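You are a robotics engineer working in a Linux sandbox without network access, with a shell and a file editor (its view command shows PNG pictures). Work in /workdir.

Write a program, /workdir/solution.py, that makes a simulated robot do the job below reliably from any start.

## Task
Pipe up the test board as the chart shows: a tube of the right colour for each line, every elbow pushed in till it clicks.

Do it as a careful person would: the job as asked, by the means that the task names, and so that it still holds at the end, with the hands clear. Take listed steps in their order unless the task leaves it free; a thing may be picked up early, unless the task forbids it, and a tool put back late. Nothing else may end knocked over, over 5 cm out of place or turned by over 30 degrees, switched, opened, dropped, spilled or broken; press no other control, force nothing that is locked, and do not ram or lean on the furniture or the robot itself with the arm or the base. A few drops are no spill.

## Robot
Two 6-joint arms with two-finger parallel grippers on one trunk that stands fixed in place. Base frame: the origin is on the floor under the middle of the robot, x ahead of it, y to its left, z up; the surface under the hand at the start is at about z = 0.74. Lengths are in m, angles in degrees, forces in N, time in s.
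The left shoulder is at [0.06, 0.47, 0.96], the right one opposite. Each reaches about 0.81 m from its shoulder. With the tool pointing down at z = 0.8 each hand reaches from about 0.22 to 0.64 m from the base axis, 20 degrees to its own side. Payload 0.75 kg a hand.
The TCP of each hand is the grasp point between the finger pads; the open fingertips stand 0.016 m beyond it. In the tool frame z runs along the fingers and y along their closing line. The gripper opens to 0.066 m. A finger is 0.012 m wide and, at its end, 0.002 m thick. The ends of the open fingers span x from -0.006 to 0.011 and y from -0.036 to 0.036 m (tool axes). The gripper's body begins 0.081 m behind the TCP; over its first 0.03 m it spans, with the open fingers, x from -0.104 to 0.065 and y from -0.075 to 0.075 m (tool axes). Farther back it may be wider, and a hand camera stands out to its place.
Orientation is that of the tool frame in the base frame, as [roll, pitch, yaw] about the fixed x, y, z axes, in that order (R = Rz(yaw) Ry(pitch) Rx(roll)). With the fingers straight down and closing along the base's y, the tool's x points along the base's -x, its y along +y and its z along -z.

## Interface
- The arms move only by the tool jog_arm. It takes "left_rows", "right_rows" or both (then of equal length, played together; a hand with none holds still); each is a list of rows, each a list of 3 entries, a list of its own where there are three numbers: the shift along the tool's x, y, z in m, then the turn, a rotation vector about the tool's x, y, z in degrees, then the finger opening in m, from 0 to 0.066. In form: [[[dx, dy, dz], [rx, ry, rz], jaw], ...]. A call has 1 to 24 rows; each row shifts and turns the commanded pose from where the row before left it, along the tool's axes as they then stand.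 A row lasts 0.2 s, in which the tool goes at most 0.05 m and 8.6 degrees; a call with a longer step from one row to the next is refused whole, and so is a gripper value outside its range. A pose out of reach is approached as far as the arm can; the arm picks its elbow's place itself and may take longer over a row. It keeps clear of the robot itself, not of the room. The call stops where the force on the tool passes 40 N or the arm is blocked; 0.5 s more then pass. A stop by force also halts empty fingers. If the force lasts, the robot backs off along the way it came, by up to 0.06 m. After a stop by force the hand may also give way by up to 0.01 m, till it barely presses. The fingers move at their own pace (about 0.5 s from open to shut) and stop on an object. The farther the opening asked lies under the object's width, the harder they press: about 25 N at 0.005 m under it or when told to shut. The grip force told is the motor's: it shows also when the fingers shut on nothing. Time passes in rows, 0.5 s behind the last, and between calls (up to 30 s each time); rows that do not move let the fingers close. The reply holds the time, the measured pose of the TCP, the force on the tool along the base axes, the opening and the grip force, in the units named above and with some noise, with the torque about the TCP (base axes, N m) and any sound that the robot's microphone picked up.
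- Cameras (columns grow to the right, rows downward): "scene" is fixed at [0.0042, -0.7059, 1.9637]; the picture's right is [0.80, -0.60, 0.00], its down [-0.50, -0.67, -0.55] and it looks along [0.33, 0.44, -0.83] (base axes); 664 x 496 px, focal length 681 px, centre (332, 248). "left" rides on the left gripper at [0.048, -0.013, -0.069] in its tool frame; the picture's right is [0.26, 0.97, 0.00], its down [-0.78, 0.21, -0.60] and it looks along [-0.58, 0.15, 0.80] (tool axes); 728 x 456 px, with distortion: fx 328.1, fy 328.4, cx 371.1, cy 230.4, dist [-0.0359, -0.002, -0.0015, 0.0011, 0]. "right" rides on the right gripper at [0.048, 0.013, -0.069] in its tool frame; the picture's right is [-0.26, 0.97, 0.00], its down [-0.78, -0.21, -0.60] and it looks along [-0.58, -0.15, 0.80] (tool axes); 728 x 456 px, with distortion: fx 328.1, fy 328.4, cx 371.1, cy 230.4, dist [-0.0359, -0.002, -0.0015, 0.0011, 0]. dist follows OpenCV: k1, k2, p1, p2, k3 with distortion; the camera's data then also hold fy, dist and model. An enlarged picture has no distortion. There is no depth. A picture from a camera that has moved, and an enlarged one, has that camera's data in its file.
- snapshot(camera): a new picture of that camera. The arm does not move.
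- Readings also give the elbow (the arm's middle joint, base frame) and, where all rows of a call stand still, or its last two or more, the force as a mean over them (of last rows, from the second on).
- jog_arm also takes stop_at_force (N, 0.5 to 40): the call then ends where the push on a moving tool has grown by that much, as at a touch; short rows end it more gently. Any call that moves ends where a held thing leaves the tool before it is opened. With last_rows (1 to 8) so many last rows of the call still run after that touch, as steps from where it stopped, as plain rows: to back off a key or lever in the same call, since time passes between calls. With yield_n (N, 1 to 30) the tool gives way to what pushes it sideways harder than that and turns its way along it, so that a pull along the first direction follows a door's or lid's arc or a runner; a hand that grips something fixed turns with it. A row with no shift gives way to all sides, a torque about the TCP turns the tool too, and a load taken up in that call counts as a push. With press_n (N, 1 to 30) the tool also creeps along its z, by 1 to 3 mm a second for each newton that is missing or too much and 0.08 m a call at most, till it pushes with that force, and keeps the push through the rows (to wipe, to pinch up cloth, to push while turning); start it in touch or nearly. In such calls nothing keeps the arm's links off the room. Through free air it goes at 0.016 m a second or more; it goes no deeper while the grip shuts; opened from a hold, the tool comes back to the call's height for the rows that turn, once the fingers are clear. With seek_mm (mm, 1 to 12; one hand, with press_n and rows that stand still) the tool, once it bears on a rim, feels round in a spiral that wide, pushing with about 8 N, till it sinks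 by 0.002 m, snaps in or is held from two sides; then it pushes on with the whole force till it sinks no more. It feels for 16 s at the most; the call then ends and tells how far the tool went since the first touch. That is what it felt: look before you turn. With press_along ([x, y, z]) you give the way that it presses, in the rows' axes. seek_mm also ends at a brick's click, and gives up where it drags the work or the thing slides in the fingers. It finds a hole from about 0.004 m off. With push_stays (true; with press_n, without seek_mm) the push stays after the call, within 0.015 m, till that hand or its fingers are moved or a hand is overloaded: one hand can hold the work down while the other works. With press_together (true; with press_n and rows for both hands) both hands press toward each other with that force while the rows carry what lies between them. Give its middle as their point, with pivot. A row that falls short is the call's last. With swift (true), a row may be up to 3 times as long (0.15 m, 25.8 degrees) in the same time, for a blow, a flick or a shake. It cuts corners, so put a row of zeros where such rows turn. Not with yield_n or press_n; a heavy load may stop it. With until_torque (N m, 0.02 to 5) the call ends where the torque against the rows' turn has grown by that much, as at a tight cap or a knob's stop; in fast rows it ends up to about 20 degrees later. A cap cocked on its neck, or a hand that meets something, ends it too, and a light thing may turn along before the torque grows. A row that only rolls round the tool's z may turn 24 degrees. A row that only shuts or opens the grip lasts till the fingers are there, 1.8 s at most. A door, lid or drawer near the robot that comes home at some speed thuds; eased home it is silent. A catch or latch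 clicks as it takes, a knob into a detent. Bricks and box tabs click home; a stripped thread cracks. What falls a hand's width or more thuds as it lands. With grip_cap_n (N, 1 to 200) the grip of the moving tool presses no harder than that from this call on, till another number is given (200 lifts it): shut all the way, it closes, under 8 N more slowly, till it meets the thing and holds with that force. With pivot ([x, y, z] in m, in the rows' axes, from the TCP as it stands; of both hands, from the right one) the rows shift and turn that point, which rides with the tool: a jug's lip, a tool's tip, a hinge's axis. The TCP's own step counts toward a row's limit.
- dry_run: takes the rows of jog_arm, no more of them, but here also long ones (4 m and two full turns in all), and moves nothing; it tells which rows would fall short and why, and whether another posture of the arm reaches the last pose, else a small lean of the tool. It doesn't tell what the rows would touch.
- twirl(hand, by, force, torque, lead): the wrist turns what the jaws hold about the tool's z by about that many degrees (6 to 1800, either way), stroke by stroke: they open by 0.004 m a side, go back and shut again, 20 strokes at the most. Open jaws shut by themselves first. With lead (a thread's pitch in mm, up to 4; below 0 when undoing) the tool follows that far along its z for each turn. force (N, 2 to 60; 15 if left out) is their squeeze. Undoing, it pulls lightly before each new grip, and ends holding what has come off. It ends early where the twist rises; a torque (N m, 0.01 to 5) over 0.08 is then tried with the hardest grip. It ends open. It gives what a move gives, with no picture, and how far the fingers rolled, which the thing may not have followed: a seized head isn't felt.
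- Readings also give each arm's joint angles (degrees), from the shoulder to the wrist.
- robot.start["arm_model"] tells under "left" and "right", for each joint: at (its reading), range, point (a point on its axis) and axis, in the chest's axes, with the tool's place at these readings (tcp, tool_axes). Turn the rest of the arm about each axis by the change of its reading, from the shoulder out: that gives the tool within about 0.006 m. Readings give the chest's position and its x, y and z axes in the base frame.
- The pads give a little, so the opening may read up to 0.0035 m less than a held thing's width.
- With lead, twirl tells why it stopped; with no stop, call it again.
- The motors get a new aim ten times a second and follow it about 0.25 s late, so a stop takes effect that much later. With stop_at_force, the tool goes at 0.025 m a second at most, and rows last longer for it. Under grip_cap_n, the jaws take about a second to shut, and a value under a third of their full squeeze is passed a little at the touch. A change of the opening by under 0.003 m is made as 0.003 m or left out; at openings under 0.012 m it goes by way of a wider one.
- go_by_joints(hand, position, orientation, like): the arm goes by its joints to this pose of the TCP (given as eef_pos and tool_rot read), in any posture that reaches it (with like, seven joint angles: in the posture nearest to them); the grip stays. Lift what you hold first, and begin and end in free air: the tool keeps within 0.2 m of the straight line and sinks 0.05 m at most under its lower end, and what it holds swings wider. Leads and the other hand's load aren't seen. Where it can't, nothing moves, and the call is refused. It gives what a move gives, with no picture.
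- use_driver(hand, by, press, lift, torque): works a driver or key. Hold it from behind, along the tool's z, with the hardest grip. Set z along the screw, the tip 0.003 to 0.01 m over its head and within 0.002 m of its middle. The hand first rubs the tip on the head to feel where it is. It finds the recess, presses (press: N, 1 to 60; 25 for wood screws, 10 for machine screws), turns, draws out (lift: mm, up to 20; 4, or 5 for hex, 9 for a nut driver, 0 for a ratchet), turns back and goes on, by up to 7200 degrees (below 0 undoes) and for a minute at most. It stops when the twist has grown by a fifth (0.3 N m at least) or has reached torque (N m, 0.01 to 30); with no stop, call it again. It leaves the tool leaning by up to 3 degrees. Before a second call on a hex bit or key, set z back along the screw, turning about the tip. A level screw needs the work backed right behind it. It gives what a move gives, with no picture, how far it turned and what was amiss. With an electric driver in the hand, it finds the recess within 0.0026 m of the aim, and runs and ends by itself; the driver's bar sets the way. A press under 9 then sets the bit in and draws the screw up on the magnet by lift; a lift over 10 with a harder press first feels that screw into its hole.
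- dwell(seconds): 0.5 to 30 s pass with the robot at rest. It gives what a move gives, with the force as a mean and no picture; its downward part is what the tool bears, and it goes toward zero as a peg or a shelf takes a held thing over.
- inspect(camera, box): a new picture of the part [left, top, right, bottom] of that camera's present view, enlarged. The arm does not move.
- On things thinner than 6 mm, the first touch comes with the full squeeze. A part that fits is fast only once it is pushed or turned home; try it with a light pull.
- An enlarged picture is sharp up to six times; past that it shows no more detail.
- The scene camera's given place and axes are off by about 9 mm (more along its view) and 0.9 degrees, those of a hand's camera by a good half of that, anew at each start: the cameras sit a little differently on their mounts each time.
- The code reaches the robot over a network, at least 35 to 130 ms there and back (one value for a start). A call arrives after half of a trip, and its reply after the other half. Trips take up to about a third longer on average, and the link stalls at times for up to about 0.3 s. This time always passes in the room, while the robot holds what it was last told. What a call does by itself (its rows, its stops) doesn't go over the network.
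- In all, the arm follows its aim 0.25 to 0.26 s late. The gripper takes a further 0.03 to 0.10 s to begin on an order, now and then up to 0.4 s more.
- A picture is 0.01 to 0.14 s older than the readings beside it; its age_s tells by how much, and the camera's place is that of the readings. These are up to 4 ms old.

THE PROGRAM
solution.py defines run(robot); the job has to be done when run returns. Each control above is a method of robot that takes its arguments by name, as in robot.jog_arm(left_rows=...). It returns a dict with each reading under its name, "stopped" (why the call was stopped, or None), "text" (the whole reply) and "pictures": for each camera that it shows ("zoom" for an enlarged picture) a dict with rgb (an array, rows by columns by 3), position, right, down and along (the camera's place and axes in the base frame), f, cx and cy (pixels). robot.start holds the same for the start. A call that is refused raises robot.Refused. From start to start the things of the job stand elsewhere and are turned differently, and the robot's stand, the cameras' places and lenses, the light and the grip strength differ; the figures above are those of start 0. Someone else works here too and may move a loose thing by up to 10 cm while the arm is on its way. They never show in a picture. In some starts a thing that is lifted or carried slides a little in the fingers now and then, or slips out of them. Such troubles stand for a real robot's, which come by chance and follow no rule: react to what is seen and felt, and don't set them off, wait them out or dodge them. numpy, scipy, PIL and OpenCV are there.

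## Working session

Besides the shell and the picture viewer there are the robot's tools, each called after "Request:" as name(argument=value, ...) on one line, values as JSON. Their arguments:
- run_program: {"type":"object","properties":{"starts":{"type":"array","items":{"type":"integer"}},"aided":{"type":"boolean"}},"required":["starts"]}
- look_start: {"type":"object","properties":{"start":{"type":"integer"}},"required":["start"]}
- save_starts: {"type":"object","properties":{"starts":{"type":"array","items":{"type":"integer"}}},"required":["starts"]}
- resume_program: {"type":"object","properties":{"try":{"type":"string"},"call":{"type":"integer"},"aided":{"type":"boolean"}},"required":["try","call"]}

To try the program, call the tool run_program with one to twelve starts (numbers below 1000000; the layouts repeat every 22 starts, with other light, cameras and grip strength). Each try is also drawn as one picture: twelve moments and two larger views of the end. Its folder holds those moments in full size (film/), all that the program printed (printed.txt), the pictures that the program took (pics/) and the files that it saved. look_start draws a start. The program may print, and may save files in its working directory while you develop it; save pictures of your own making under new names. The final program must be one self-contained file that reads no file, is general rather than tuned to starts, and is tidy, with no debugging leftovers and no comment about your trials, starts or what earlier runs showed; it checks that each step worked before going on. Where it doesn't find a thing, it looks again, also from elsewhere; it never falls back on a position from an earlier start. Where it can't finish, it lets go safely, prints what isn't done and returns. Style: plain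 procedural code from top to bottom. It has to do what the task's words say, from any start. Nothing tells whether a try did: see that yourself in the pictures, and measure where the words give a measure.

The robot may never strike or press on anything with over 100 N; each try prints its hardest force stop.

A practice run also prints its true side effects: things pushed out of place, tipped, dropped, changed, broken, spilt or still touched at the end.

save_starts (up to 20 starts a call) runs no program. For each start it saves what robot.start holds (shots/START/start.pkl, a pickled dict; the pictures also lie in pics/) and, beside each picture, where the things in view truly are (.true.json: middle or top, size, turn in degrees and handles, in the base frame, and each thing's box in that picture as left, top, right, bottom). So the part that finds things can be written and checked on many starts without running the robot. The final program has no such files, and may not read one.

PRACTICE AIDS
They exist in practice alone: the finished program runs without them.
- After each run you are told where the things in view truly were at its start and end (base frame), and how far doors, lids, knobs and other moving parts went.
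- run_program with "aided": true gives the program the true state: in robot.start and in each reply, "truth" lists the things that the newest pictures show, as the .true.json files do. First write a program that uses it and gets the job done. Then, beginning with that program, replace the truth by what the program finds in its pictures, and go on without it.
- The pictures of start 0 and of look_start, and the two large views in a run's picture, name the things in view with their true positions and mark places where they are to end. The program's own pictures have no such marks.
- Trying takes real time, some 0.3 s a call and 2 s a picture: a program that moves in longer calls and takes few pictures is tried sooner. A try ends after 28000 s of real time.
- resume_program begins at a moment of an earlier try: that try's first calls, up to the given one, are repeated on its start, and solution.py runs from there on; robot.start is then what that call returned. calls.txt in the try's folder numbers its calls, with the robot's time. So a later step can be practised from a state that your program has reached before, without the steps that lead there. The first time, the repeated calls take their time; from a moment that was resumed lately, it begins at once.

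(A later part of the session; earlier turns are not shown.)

```bash
cd /workdir; cat src/z_main.py
```

```text
# ---------------------------------------------------------------- the job

def park(hand):
    travel(hand, tool_pose([0.33, -0.42 * SIDE[hand], 1.02], 10 * DEG, 0, 0))


def make_room(hand):
    """Draw a hand back to its own side as far as its tube allows, turning it as little as may be."""
    if -SIDE[hand] * tool(hand)[1, 3] < 0.25:
        draw, costs = world.dice.uniform, np.zeros(1000)
        spots = draw([0.25, 0.25, 0.95], [0.45, 0.4, 1.15], (1000, 3)) * [1, -SIDE[hand], 1]
        if world.grip[hand] and world.anchor is not None:
            spots = world.anchor + draw([-0.15, 0.03, 0.04], [0.1, 0.2, 0.14], (1000, 3)) * [1, -SIDE[hand], 1]
            costs = 20 * SIDE[hand] * spots[:, 1]
        poses = forward(hand, reach_with_wrist(hand, spots, joints(hand)[3:] * draw(0.6, 1, (1000, 3))))
        go_to_first(best_postures({hand: poses}, costs), "make room")


def body_option(hand, port):
    """The grip on an elbow's body; the grasps with which the hand can seat it in a port are the cheapest."""
    grasps = body_grasps(np.append(LEANS, np.array([-25, 20, 55, 70, 90, 110]) * DEG))
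    costs = np.array([seating_cost(hand, port, inverse(grasp)) for grasp in grasps[:len(LEANS)]])
    return "body", grasps, np.append(np.minimum(costs - costs.min(), 2), [2.5] * (len(grasps) - len(LEANS)))


def reach_cost(hand, port):
    return min(seating_cost(hand, port, inverse(grasp)) for grasp in body_grasps(LEANS))


def can_seat(hand, port):
    """Whether a hand holds the elbow so that it can well be seated in a port."""
    grip = world.grip[hand]
    return grip.kind == "body" and seating_cost(hand, port, grip.elbow) < reach_cost(hand, port) + 2


def take_other_end(taker):
    """Let the tube hang straight down from the other hand, and take its lower elbow by the stem."""
    world.hanging = world.hanging * UP
    make_room(taker)
    bring_outlet(OTHER[taker], meeting_points(4000), 0, "let the tube hang")
    take_free_end(taker, [stem_option()], True)


def take_first_end(picker, inserter, port):
    """Pass a tube that has just been picked up to the other hand: by the near elbow, or failing that the far one."""
    taker = OTHER[picker]
    if world.mishaps in (2, 4, 5):
        return take_other_end(taker)
    options = [body_option(inserter, port)] if taker == inserter and world.mishaps < 3 else []
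    present(picker)
    take_free_end(taker, options + [stem_option()], False)
    let_go(picker)


def open_ports(line):
    return [port for port in line.ports if port not in world.filled]


def in_order(lines):
    """The lines, those first whose ports would be covered by the tubes of the others."""
    ends = np.array([[PORTS[port] for port in line.ports] for line in lines])
    chords = np.linspace(ends[:, 0], ends[:, 1], 20, axis=1)
    covers = np.exp(-(length(chords[:, None, None] - ends[:, :, None]).min(axis=-1) / 0.03) ** 2).sum(axis=-1)
    return [lines[n] for n in np.argsort(covers.sum(axis=1) - covers.sum(axis=0))]


def open_lines():
    """The lines still to do; those whose tube had to be put down come last."""
    return sorted((line for line in world.lines if open_ports(line)), key=lambda line: line.put_down)


def next_tube(areas):
    """Area, hand, tube, grasp and line to go on with: a tube that lies on top and is easy to take."""
    options, lines = [], open_lines()
    for area in areas:
        tubes = world.tubes[area]
        for tube, hand in itertools.product(tubes, pickers(area)):
            wanted = [line for line in lines if line.colour == tube.colour and not tube.seated]
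            aside = np.abs(place(inverse(world.board), tube.line)[:, 0]).min()
            if wanted and (area != "board" or aside < 0.15 and tube.colour in world.strayed):
                grasp = tube_grasp(hand, tube, tubes)
                cost = (min(grasp.cost, 50) + 4 * burden(tube, tubes) + max(0, -tube.score - 5) + 0.5 * lines.index(wanted[0])
                        + sum(length(tube.line - spot).min() < 0.01 for spot in world.missed) + 30 * aside * (area == "board"))
                options.append((cost, (area, hand, tube, grasp, wanted[0])))
    return min(options, key=lambda option: option[0], default=(0, None))[1]


def choose_tube():
    """Look for the next tube: first over the board if one may have come to lie there, then on the sides."""
    if world.strayed:
        survey("board")
        choice = next_tube(["board"])
        if choice:
            return choice
        world.strayed = set()
    while True:
        for area in sorted(world.unsure):
            survey(area)
            world.unsure.discard(area)
        choice = next_tube(HANDS)
        if not choice:
            world.unsure, world.strayed = set(HANDS), set(COLOURS)
            raise Setback("no tube was found for a line")
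        if choice[0] == world.last_survey:
            return choice
        world.unsure.add(choice[0])


def begin_line(line):
    world.line, world.colour, world.anchor, world.last_survey, world.stretched, world.steps = line, line.colour, None, None, False, 0


def fetch_tube():
    """Choose the next tube and its line, and pick it up."""
    area, hand, tube, grasp, line = choose_tube()
    begin_line(line)
    line.inserter = min(HANDS, key=lambda side: sum(reach_cost(side, port) for port in line.ports))
    line.ports.sort(key=lambda port: (line.colour == "blue" and port in VALVE_PORTS, length(mouth(port)[:2] - [0.35, 0])))
    note("next", hand, line, grasp.cost, burden(tube, world.tubes[area]))
    world.missed.append(grasp.path[grasp.at] if np.isfinite(grasp.cost) else tube.line[0])
    park(OTHER[hand])
    if world.mishaps % 4 == 3 or not unrack(hand, tube):
        if not np.isfinite(grasp.cost):
            raise Setback("the tube lies out of reach")
        pick(hand, grasp)
        world.tubes[area] = [other for other in world.tubes[area] if other is not tube]
        world.strayed.discard(line.colour)
    world.missed.pop()


def check_port():
    """Make sure of the next port whose elbow is in doubt."""
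    port = max(world.doubtful, key=lambda port: SIDE[world.line.inserter] * -mouth(port)[1])
    if world.mishaps < 4 and not press_again(port):
        world.filled.remove(port)
        world.strayed |= {line.colour for line in world.lines if port in line.ports}
    world.doubtful.remove(port)


def redo_line(line):
    """Take up a tube again that is seated at one end only."""
    port, = world.filled & set(line.ports)
    begin_line(line)
    park(OTHER[line.inserter])
    world.doubtful.add(port)
    unplug(line.inserter, port)
    world.strayed.discard(line.colour)


def start_afresh():
    """Put down a tube with which there is no getting on."""
    world.line.put_down += 1
    if world.entered or world.mishaps > 8:
        world.entered = False
        world.strayed.add(world.colour)
        for hand in holders():
            let_go(hand)
    if len(holders()) == 2:
        give_up_end(world.line.inserter)
    for hand in holders():
        put_down(hand)


def next_step():
    """Do what comes next, going by what the hands hold."""
    check_grips()
    for hand in HANDS:
        if not world.grip[hand] and room_gaps(arm_balls(hand, joints(hand))) < 0.015:
            draw_back(hand, 0.04 * UP)
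    if not holders() and not world.entered:
        half_done = [line for line in world.lines if len(open_ports(line)) == 1]
        return check_port() if world.doubtful else redo_line(half_done[0]) if half_done else fetch_tube()
    world.steps += 1
    inserter, helper, port = world.line.inserter, OTHER[world.line.inserter], open_ports(world.line)[0]
    pinching = [hand for hand in holders() if world.grip[hand].kind == "tube"]
    if world.entered and (world.mishaps < 8 or world.clicked):
        seat(inserter, port)
    elif world.mishaps > 5 or world.steps > 30:
        start_afresh()
    elif pinching and len(holders()) == 2:
        give_up_end(pinching[0])
    elif pinching:
        take_first_end(pinching[0], inserter, port)
    elif holders() == [helper] and world.blocked == port:
        clear_port(inserter, port)
    elif holders() == [helper]:
        take_over(inserter, *body_option(inserter, port))
    elif len(holders()) == 2:
        if not world.stretched:
            world.stretched = True
            stretch()
        if can_seat(inserter, port) and world.mishaps < 2:
            seat(inserter, port)
        else:
            give_up_end(inserter)
    elif can_seat(inserter, port) and world.anchor is None:
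        take_other_end(helper)
    elif can_seat(inserter, port) and world.mishaps != 2:
        seat(inserter, port)
    elif world.grip[inserter].kind == "body" and (world.anchor is not None or world.mishaps < 2):
        take_over(helper, *stem_option())
    else:
        take_other_end(helper)


def begin(robot):
    start = robot.start
    world.robot = robot
    world.shoulder = {hand: np.round(start["chest position"], 3) + start["arm_model"][hand]["point"][1] for hand in HANDS}
    world.offset = {hand: np.zeros(6) for hand in HANDS}
    world.mount = {hand: nominal_mount(hand) for hand in HANDS}
    world.calibration = np.zeros(31)
    world.board = frame(turn(2, -np.pi / 2), [0.46, -0.03, TABLE_Z + PORT_HEIGHT])
    world.chart, world.chart_box = chart_pose(world.board, np.zeros(3)), ((-0.36, -0.17, -0.3), (0.36, 0.15, 0.03))
    world.read = {}
    world.dice = np.random.default_rng(0)
    world.grip = {hand: None for hand in HANDS}
    world.tubes = {area: [] for area in HANDS + ("board",)}
    world.unsure, world.last_survey, world.strayed, world.missed = set(HANDS), None, set(), []
    world.lines, world.line, world.filled, world.entered = [], None, set(), False
    world.visits, world.blocked = dict.fromkeys(PORTS, 0), None
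    world.anchor, world.span, world.clicked, world.doubtful, world.mishaps = None, SPAN, False, set(), 0
    take_readings(start)
    world.command, world.adrift = dict(world.read), set(HANDS)
    world.jaw = {hand: JAW_OPEN for hand in HANDS}
    world.camera_bias = {hand: start["pictures"][hand]["position"] - (tool(hand) @ world.mount[hand])[:3, 3]
                         for hand in HANDS}
    world.lens = {hand: make_view(hand, start["pictures"][hand]) for hand in HANDS}


def prepare():
    """Calibrate the arms and read the chart."""
    for tries_left in (2, 1, 0):
        try:
            calibrate()
            world.lines = in_order(read_chart())
            return
        except TROUBLES:
            note("SETBACK", trouble())
            world.mishaps += 1
            if not tries_left:
                raise


def work():
    """Take step after step till all lines are done; after a setback, go on from where things stand."""
    world.mishaps = 0
    for _ in range(300):
        checkpoint()
        try:
            if not open_lines() and not world.doubtful:
                return
            next_step()
            world.mishaps = 0
        except TROUBLES:
            note("SETBACK", trouble())
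            world.mishaps += 1
            if world.mishaps > 20:
                raise
    raise Setback("there were too many setbacks")


def clear_hands():
    """Put down what is still held, and draw both hands back to their sides."""
    for _ in range(3):
        try:
            if holders():
                start_afresh()
            for hand in sorted(HANDS, key=lambda hand: SIDE[hand] * tool(hand)[1, 3]):
                park(hand)
            return
        except TROUBLES:
            world.mishaps += 5


def run(robot):
    begin(robot)
    try:
        prepare()
        work()
    except TROUBLES as setback:
        left = ", ".join("-".join(line.ports) for line in open_lines()) or "all lines"
        print(f"Not done: {left} ({setback}).")
    clear_hands()
```

```bash
cd /workdir; cat src/a_head.py src/b_move.py
```

```text
"""Pipe up the pneumatic test board as its chart shows.

The hand cameras find the board, calibrate the arms on its ports and read the chart. Each tube is
then pinched off the table and passed between the hands till one holds an elbow by its body and the
other the far elbow by its stem. The first hand feels for the port's bore and pushes till it hears
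the click, takes the second elbow over and seats it in the same way. Every step is checked by
picture, grip or sound; after a setback the work goes on from what the hands hold and the cameras see.

Lengths are in metres and angles in radians; a pose is a 4 x 4 matrix.
"""
import itertools
import time
from types import SimpleNamespace as Record

import cv2
import numpy as np
from scipy.spatial.transform import Rotation

cv2.setNumThreads(1)
DEG = np.pi / 180
HANDS = ("left", "right")
OTHER = {"left": "right", "right": "left"}
UP = np.array([0.0, 0.0, 1.0])
FLAT = np.array([1.0, 1.0, 0.0])
world = Record()  # all that the program knows; filled by begin()


class Setback(Exception):
    """A step did not work out; the caller makes things safe and tries again."""


TROUBLES = Setback, ValueError, LookupError, cv2.error  # the others come of pictures that show nothing to go by


# ---------------------------------------------------------------- geometry

def unit(v):
    return v / np.maximum(np.linalg.norm(v, axis=-1, keepdims=True), 1e-12)


def length(v):
    return np.linalg.norm(v, axis=-1)


def turn(axis, angle):
    """Rotation matrices about the x, y or z axis (0, 1, 2)."""
    angle = np.asarray(angle, float)
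    i, j = (axis + 1) % 3, (axis + 2) % 3
    rot = np.zeros(angle.shape + (3, 3))
    rot[..., axis, axis] = 1
    rot[..., i, i] = rot[..., j, j] = np.cos(angle)
    rot[..., j, i] = np.sin(angle)
    rot[..., i, j] = -rot[..., j, i]
    return rot


def frame(rot=np.eye(3), origin=(0, 0, 0)):
    rot, origin = np.asarray(rot, float), np.asarray(origin, float)
    pose = np.zeros(np.broadcast_shapes(rot.shape[:-2], origin.shape[:-1]) + (4, 4))
    pose[..., :3, :3], pose[..., :3, 3], pose[..., 3, 3] = rot, origin, 1
    return pose


def inverse(pose):
    rot = np.swapaxes(pose[..., :3, :3], -1, -2)
    return frame(rot, -(rot @ pose[..., :3, 3:])[..., 0])


def place(pose, points):
    """Points given in the frame(s) `pose`, in the outer frame."""
    points = np.asarray(points, float)
    if points.ndim == 1:
        return pose[..., :3, :3] @ points + pose[..., :3, 3]
    return points @ np.swapaxes(pose[..., :3, :3], -1, -2) + pose[..., None, :3, 3]


def shifted(pose, shift):
    return frame(pose[..., :3, :3], pose[..., :3, 3] + shift)


def nudge(v):
    """The frame(s) of a rotation vector v[:3] and a shift v[3:6]."""
    rot = Rotation.from_rotvec(v[..., :3].reshape(-1, 3)).as_matrix()
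    return frame(rot.reshape(v.shape[:-1] + (3, 3)), v[..., 3:6])


def rotvec(rot):
    return Rotation.from_matrix(rot).as_rotvec()


def nudge_between(a, b):
    """The six numbers of the nudge that takes the frame(s) a to b."""
    step = inverse(a) @ b
    return np.concatenate([rotvec(step[..., :3, :3]), step[..., :3, 3]], axis=-1)


def misfit(a, b):
    """Distance and angle between two poses."""
    return length(a[:3, 3] - b[:3, 3]), length(rotvec(a[:3, :3].T @ b[:3, :3]))


def angle_between(a, b):
    return np.arccos(np.clip(np.sum(unit(a) * unit(b), axis=-1), -1, 1))


def lattice(middle, half, step):
    return middle + np.stack(np.meshgrid(*[np.arange(-h, h + step / 2, step) for h in half], indexing="ij"), axis=-1)


def improve(x, errors, slack, stiffness):
    """One robust Gauss-Newton step for the unknowns x, which `stiffness` ties to zero; and their cost before it."""
    probes = 0.0002 * np.eye(len(stiffness) + 1, len(stiffness), -1)
    error = errors(x[..., None, :] + probes)
    error, slope = error[..., 0, :], (error[..., 1:, :] - error[..., :1, :]) / 0.0002
    weighted = slope / (1 + (error[..., None, :] / slack) ** 2)
    step = np.linalg.solve(weighted @ np.swapaxes(slope, -1, -2) + np.diag(stiffness),
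                           weighted @ error[..., None] + (stiffness * x)[..., None])[..., 0]
    return x - step, np.log1p((error / slack) ** 2).sum(axis=-1) + x ** 2 @ stiffness / slack ** 2


# ---------------------------------------------------------------- arm kinematics

SIDE = {"left": -1, "right": 1}
UPPER_ARM = np.array([0.05955, 0.0, 0.3])
FOREARM, WRIST_TO_TCP = 0.3, 0.1997
JOINT_LOW = np.array([-170, -30, 20, -168, 14, -170]) * DEG
JOINT_HIGH = np.array([170, 66, 152, 168, 121, 170]) * DEG


def arm_chain(hand, q):
    """The arm's middle joint, its wrist and the tool's pose at joint angles q."""
    side = SIDE[hand]
    base = turn(2, side * q[..., 0])
    fore = base @ turn(1, q[..., 1] + q[..., 2])
    rot = fore @ turn(2, side * q[..., 3]) @ turn(1, q[..., 4]) @ turn(2, side * q[..., 5])
    middle = world.shoulder[hand] + base @ turn(1, q[..., 1]) @ UPPER_ARM
    wrist = middle + FOREARM * fore[..., 2]
    return middle, wrist, frame(rot, wrist + WRIST_TO_TCP * rot[..., 2])


def forward(hand, q):
    return arm_chain(hand, q)[2]


def solve_joints(hand, pose):
    """Joint angles for the tool pose(s), and the margin to the nearest joint limit."""
    side, upper = SIDE[hand], length(UPPER_ARM)
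    kink = np.arctan2(UPPER_ARM[0], UPPER_ARM[2])
    wrist = pose[..., :3, 3] - WRIST_TO_TCP * pose[..., :3, 2] - world.shoulder[hand]
    cosine = (length(wrist) ** 2 - upper ** 2 - FOREARM ** 2) / (2 * upper * FOREARM)
    bend = np.arccos(np.clip(cosine, -1, 1))
    swing = np.arctan2(wrist[..., 1], wrist[..., 0])
    lean = (np.arctan2(length(wrist[..., :2]), wrist[..., 2])
            - np.arctan2(FOREARM * np.sin(bend), upper + FOREARM * np.cos(bend)))
    rest = np.swapaxes(turn(2, swing) @ turn(1, lean + bend), -1, -2) @ pose[..., :3, :3]
    q = np.stack([side * swing, lean - kink, bend + kink,
                  side * np.arctan2(rest[..., 1, 2], rest[..., 0, 2]),
                  np.arccos(np.clip(rest[..., 2, 2], -1, 1)),
                  side * np.arctan2(rest[..., 2, 1], -rest[..., 2, 0])], axis=-1)
    return q, np.where(cosine > 1, -1.0, joint_margin(hand, q))


def joint_margin(hand, q):
    read = q - world.offset[hand]
    return np.minimum(read - JOINT_LOW, JOINT_HIGH - read).min(axis=-1)


def joints_for_reading(hand, near, pose):
    """The joint readings near `near` that go with the finer reading of the tool's pose."""
    poses = forward(hand, near + np.vstack([np.zeros(6), 1e-5 * np.eye(6)]))
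    poses = np.concatenate([poses, pose[None]])
    gaps = np.hstack([(poses[1:, :3, 3] - poses[0, :3, 3]) / 1e-4,
                      rotvec(poses[1:, :3, :3] @ poses[0, :3, :3].T) / (0.04 * DEG)])
    slope = gaps[:6].T / 1e-5
    return near + np.linalg.solve(slope.T @ slope + np.eye(6) / (0.1 * DEG) ** 2, slope.T @ gaps[6])


def tool_pose(point, tilt, heading, roll):
    """The tool at `point`, tilted from straight down toward `heading`, rolled about itself."""
    return frame(turn(2, heading) @ turn(1, np.pi - np.asarray(tilt)) @ turn(2, roll), point)


# ---------------------------------------------------------------- moving

JAW_OPEN = 0.066
STICTION = np.array([0.15, 0.05, 0.36, 0.2, 0.2, 0.23]) * DEG  # half of each joint's dead band
DRAG = np.array([0, 1.42, 0.22, 0, 0, 0]) * DEG  # what a metre of lever adds to that
SAG = np.array([0, 2.1, 1.35, 2.5, 1.2, 0]) * DEG  # how far each joint gives way for a metre of lever


def read_pose(reply, hand):
    rot = Rotation.from_euler("xyz", reply[hand + "_tool_rot"], degrees=True).as_matrix()
    return frame(rot, reply[hand + "_eef_pos"])


def listen(reply):
    """Keep in mind that an elbow was heard to click home or to pop out."""
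    world.clicked |= "snap" in str(reply.get("heard"))
    if "pop" in str(reply.get("heard")):
        world.doubtful |= world.filled
    return reply


def take_readings(reply):
    world.reply, world.still = listen(reply), False
    for hand in HANDS:
        near = np.delete(reply[hand + "_joint angles"], 2) * DEG
        world.read[hand] = joints_for_reading(hand, near, read_pose(reply, hand))
    return reply


def joints(hand):
    return world.read[hand] + world.offset[hand]


def tool(hand):
    """Where the tool truly is."""
    return forward(hand, joints(hand))


def opening(hand):
    return world.reply[hand + "_opening"]


def slopes(hand, q, point=(0, 0, 0)):
    """How a point of the tool moves with each joint."""
    spots = place(forward(hand, q + 1e-5 * np.eye(7, 6, -1)), point)
    return (spots[1:] - spots[0]) / 1e-5


def sag(hand, q):
    """How far each joint's command has to lead for the arm's weight alone."""
    return SAG * slopes(hand, q)[:, 2]


def stiction(hand, q):
    """How much farther each joint's command has to lead before the joint moves."""
    return STICTION + DRAG * np.abs(slopes(hand, q)[:, 2])


def rows_through(hand, path):
    """Rows that take a hand's command along joint angles; what rounding drops from a row goes into the next."""
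    pose, rows = forward(hand, world.command[hand]), []
    for target in forward(hand, path):
        step = nudge_between(pose, target)
        shift, twist = step[3:].round(4), (step[:3] / DEG).round(1)
        rows.append([shift.tolist(), twist.tolist(), world.jaw[hand]])
        pose = pose @ nudge(np.append(twist * DEG, shift))
    world.command[hand] = solve_joints(hand, pose)[0]
    return rows


def postures_at(path, marks, places):
    """The joint angles at places on a path whose postures lie at `marks`."""
    return np.stack([np.interp(places, marks, column) for column in path.T], axis=1)


def rows_needed(hand, path, stride):
    """What share of a row each step of a fine path takes."""
    poses = forward(hand, path)
    steps = nudge_between(poses[:-1], poses[1:])
    return np.maximum.reduce([length(steps[:, 3:]) / stride, length(steps[:, :3]) / (7.5 * DEG),
                              np.abs(np.diff(path, axis=0)).max(axis=1) / (12 * DEG)])


def send(paths, stride=0.04, rest=0):
    """Play paths of commanded joint angles, one for each hand that is to move; the hands keep in step."""
    paths = {hand: postures_at(np.vstack([world.command[hand], path]), np.linspace(0, 1, len(path) + 1), np.linspace(0, 1, 24 * len(path) + 1))
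             for hand, path in paths.items()}
    marks = np.append(0, np.cumsum(np.max([rows_needed(hand, path, stride) for hand, path in paths.items()], axis=0) + 1e-9))
    count = int(marks[-1] * 1.05) + 1
    speed = np.concatenate([[0.5], np.ones(count - 1), [0.5]]) if count > 1 else np.ones(1)
    places = marks[-1] * np.append(np.cumsum(speed) / speed.sum(), np.ones(rest))
    for first in range(0, len(places), 24):
        jog({hand: rows_through(hand, postures_at(path, marks, places[first:first + 24])) for hand, path in paths.items()})


def jog(rows, **options):
    """Play rows; if they are cut short, give the arms a known command again."""
    try:
        reply = take_readings(world.robot.jog_arm(**{hand + "_rows": rows[hand] for hand in rows}, **options))
        trouble = reply["stopped"] or next((key for key in reply if "out of reach" in key), None)
    except world.robot.Refused as refusal:
        trouble = str(refusal)
    if trouble:
        world.command, world.adrift = dict(world.read), set(HANDS)
        restart_commands()
        raise Setback(trouble)


def restart_commands():
    """Rows only tell steps, so send each arm whose command is in doubt to the pose that it has."""
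    for hand in sorted(world.adrift):
        command = world.read[hand] + sag(hand, world.read[hand])
        pose = forward(hand, command)
        try:
            reply = world.robot.go_by_joints(hand=hand, position=pose[:3, 3].tolist(), like=world.reply[hand + "_joint angles"],
                                             orientation=Rotation.from_matrix(pose[:3, :3]).as_euler("xyz", degrees=True).tolist())
        except world.robot.Refused:
            note("REFUSED", hand)
            continue
        world.command[hand] = command
        if not take_readings(reply)["stopped"]:
            world.adrift.discard(hand)


def commands_for(hand, path):
    """Commands that bring the joints along `path` in spite of their weight and friction.

    A short correction had better fall short than overshoot."""
    least, path = 0.8 if len(path) < 4 else 1, np.vstack([joints(hand), path])
    lead = world.command[hand] - world.read[hand] - sag(hand, path[0])
    commands = []
    for before, after in zip(path[:-1], path[1:]):
        step, band = after - before, stiction(hand, after)
        wanted = np.sign(step) * np.where(np.abs(step) > 2 * DEG, band, np.clip(np.sign(step) * lead, least * band, band + 0.45 * DEG))
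        lead = lead + np.minimum(np.abs(step) / (0.1 * DEG), 1) * (wanted - lead)
        commands.append(after - world.offset[hand] + sag(hand, after) + lead)
    return np.array(commands)


def follow(paths, **options):
    """Move along paths of true joint angles."""
    send({hand: commands_for(hand, path) for hand, path in paths.items()}, **options)


def straight(hand, target, start=None):
    """Joint angles along the straight way to a tool pose, or None where it cannot be gone."""
    start = tool(hand) if start is None else start
    distance, angle = misfit(start, target)
    share = np.linspace(0, 1, int(max(distance / 0.02, angle / (8 * DEG))) + 2)[:, None]
    rot = Rotation.from_rotvec(share * rotvec(start[:3, :3].T @ target[:3, :3])).as_matrix()
    poses = frame(start[:3, :3] @ rot, start[:3, 3] + share * (target[:3, 3] - start[:3, 3]))
    q, margin = solve_joints(hand, poses)
    if margin[1:].min() < min(margin[0], 0) - 3 * DEG or np.abs(np.diff(q, axis=0)).max() > 45 * DEG:
        return None
    return q[1:]


def glide(hand, target, **options):
    path = straight(hand, target)
    if path is None:
        raise Setback("a pose is out of reach")
    follow({hand: path}, **options)


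def draw_back(hand, shift):
    """Shift a hand as far along a way as its arm allows."""
    for share in (1, 0.6, 0.3):
        path = straight(hand, shifted(tool(hand), share * shift))
        if path is not None:
            return follow({hand: path}, stride=0.02)


def settle(hand, target, tolerance=0.0008, tries=5):
    """Bring the fingertips to a pose in free air, correcting by the readings."""
    for _ in range(tries):
        distance, angle = misfit(tool(hand), target)
        if distance < tolerance and angle < 1.5 * DEG:
            break
        glide(hand, target, stride=0.015)
    return misfit(tool(hand), target)[0]


def set_jaw(hand, width, **options):
    world.jaw[hand] = float(width)
    jog({hand: [[[0, 0, 0], [0, 0, 0], float(width)]] * 2}, **options)
```

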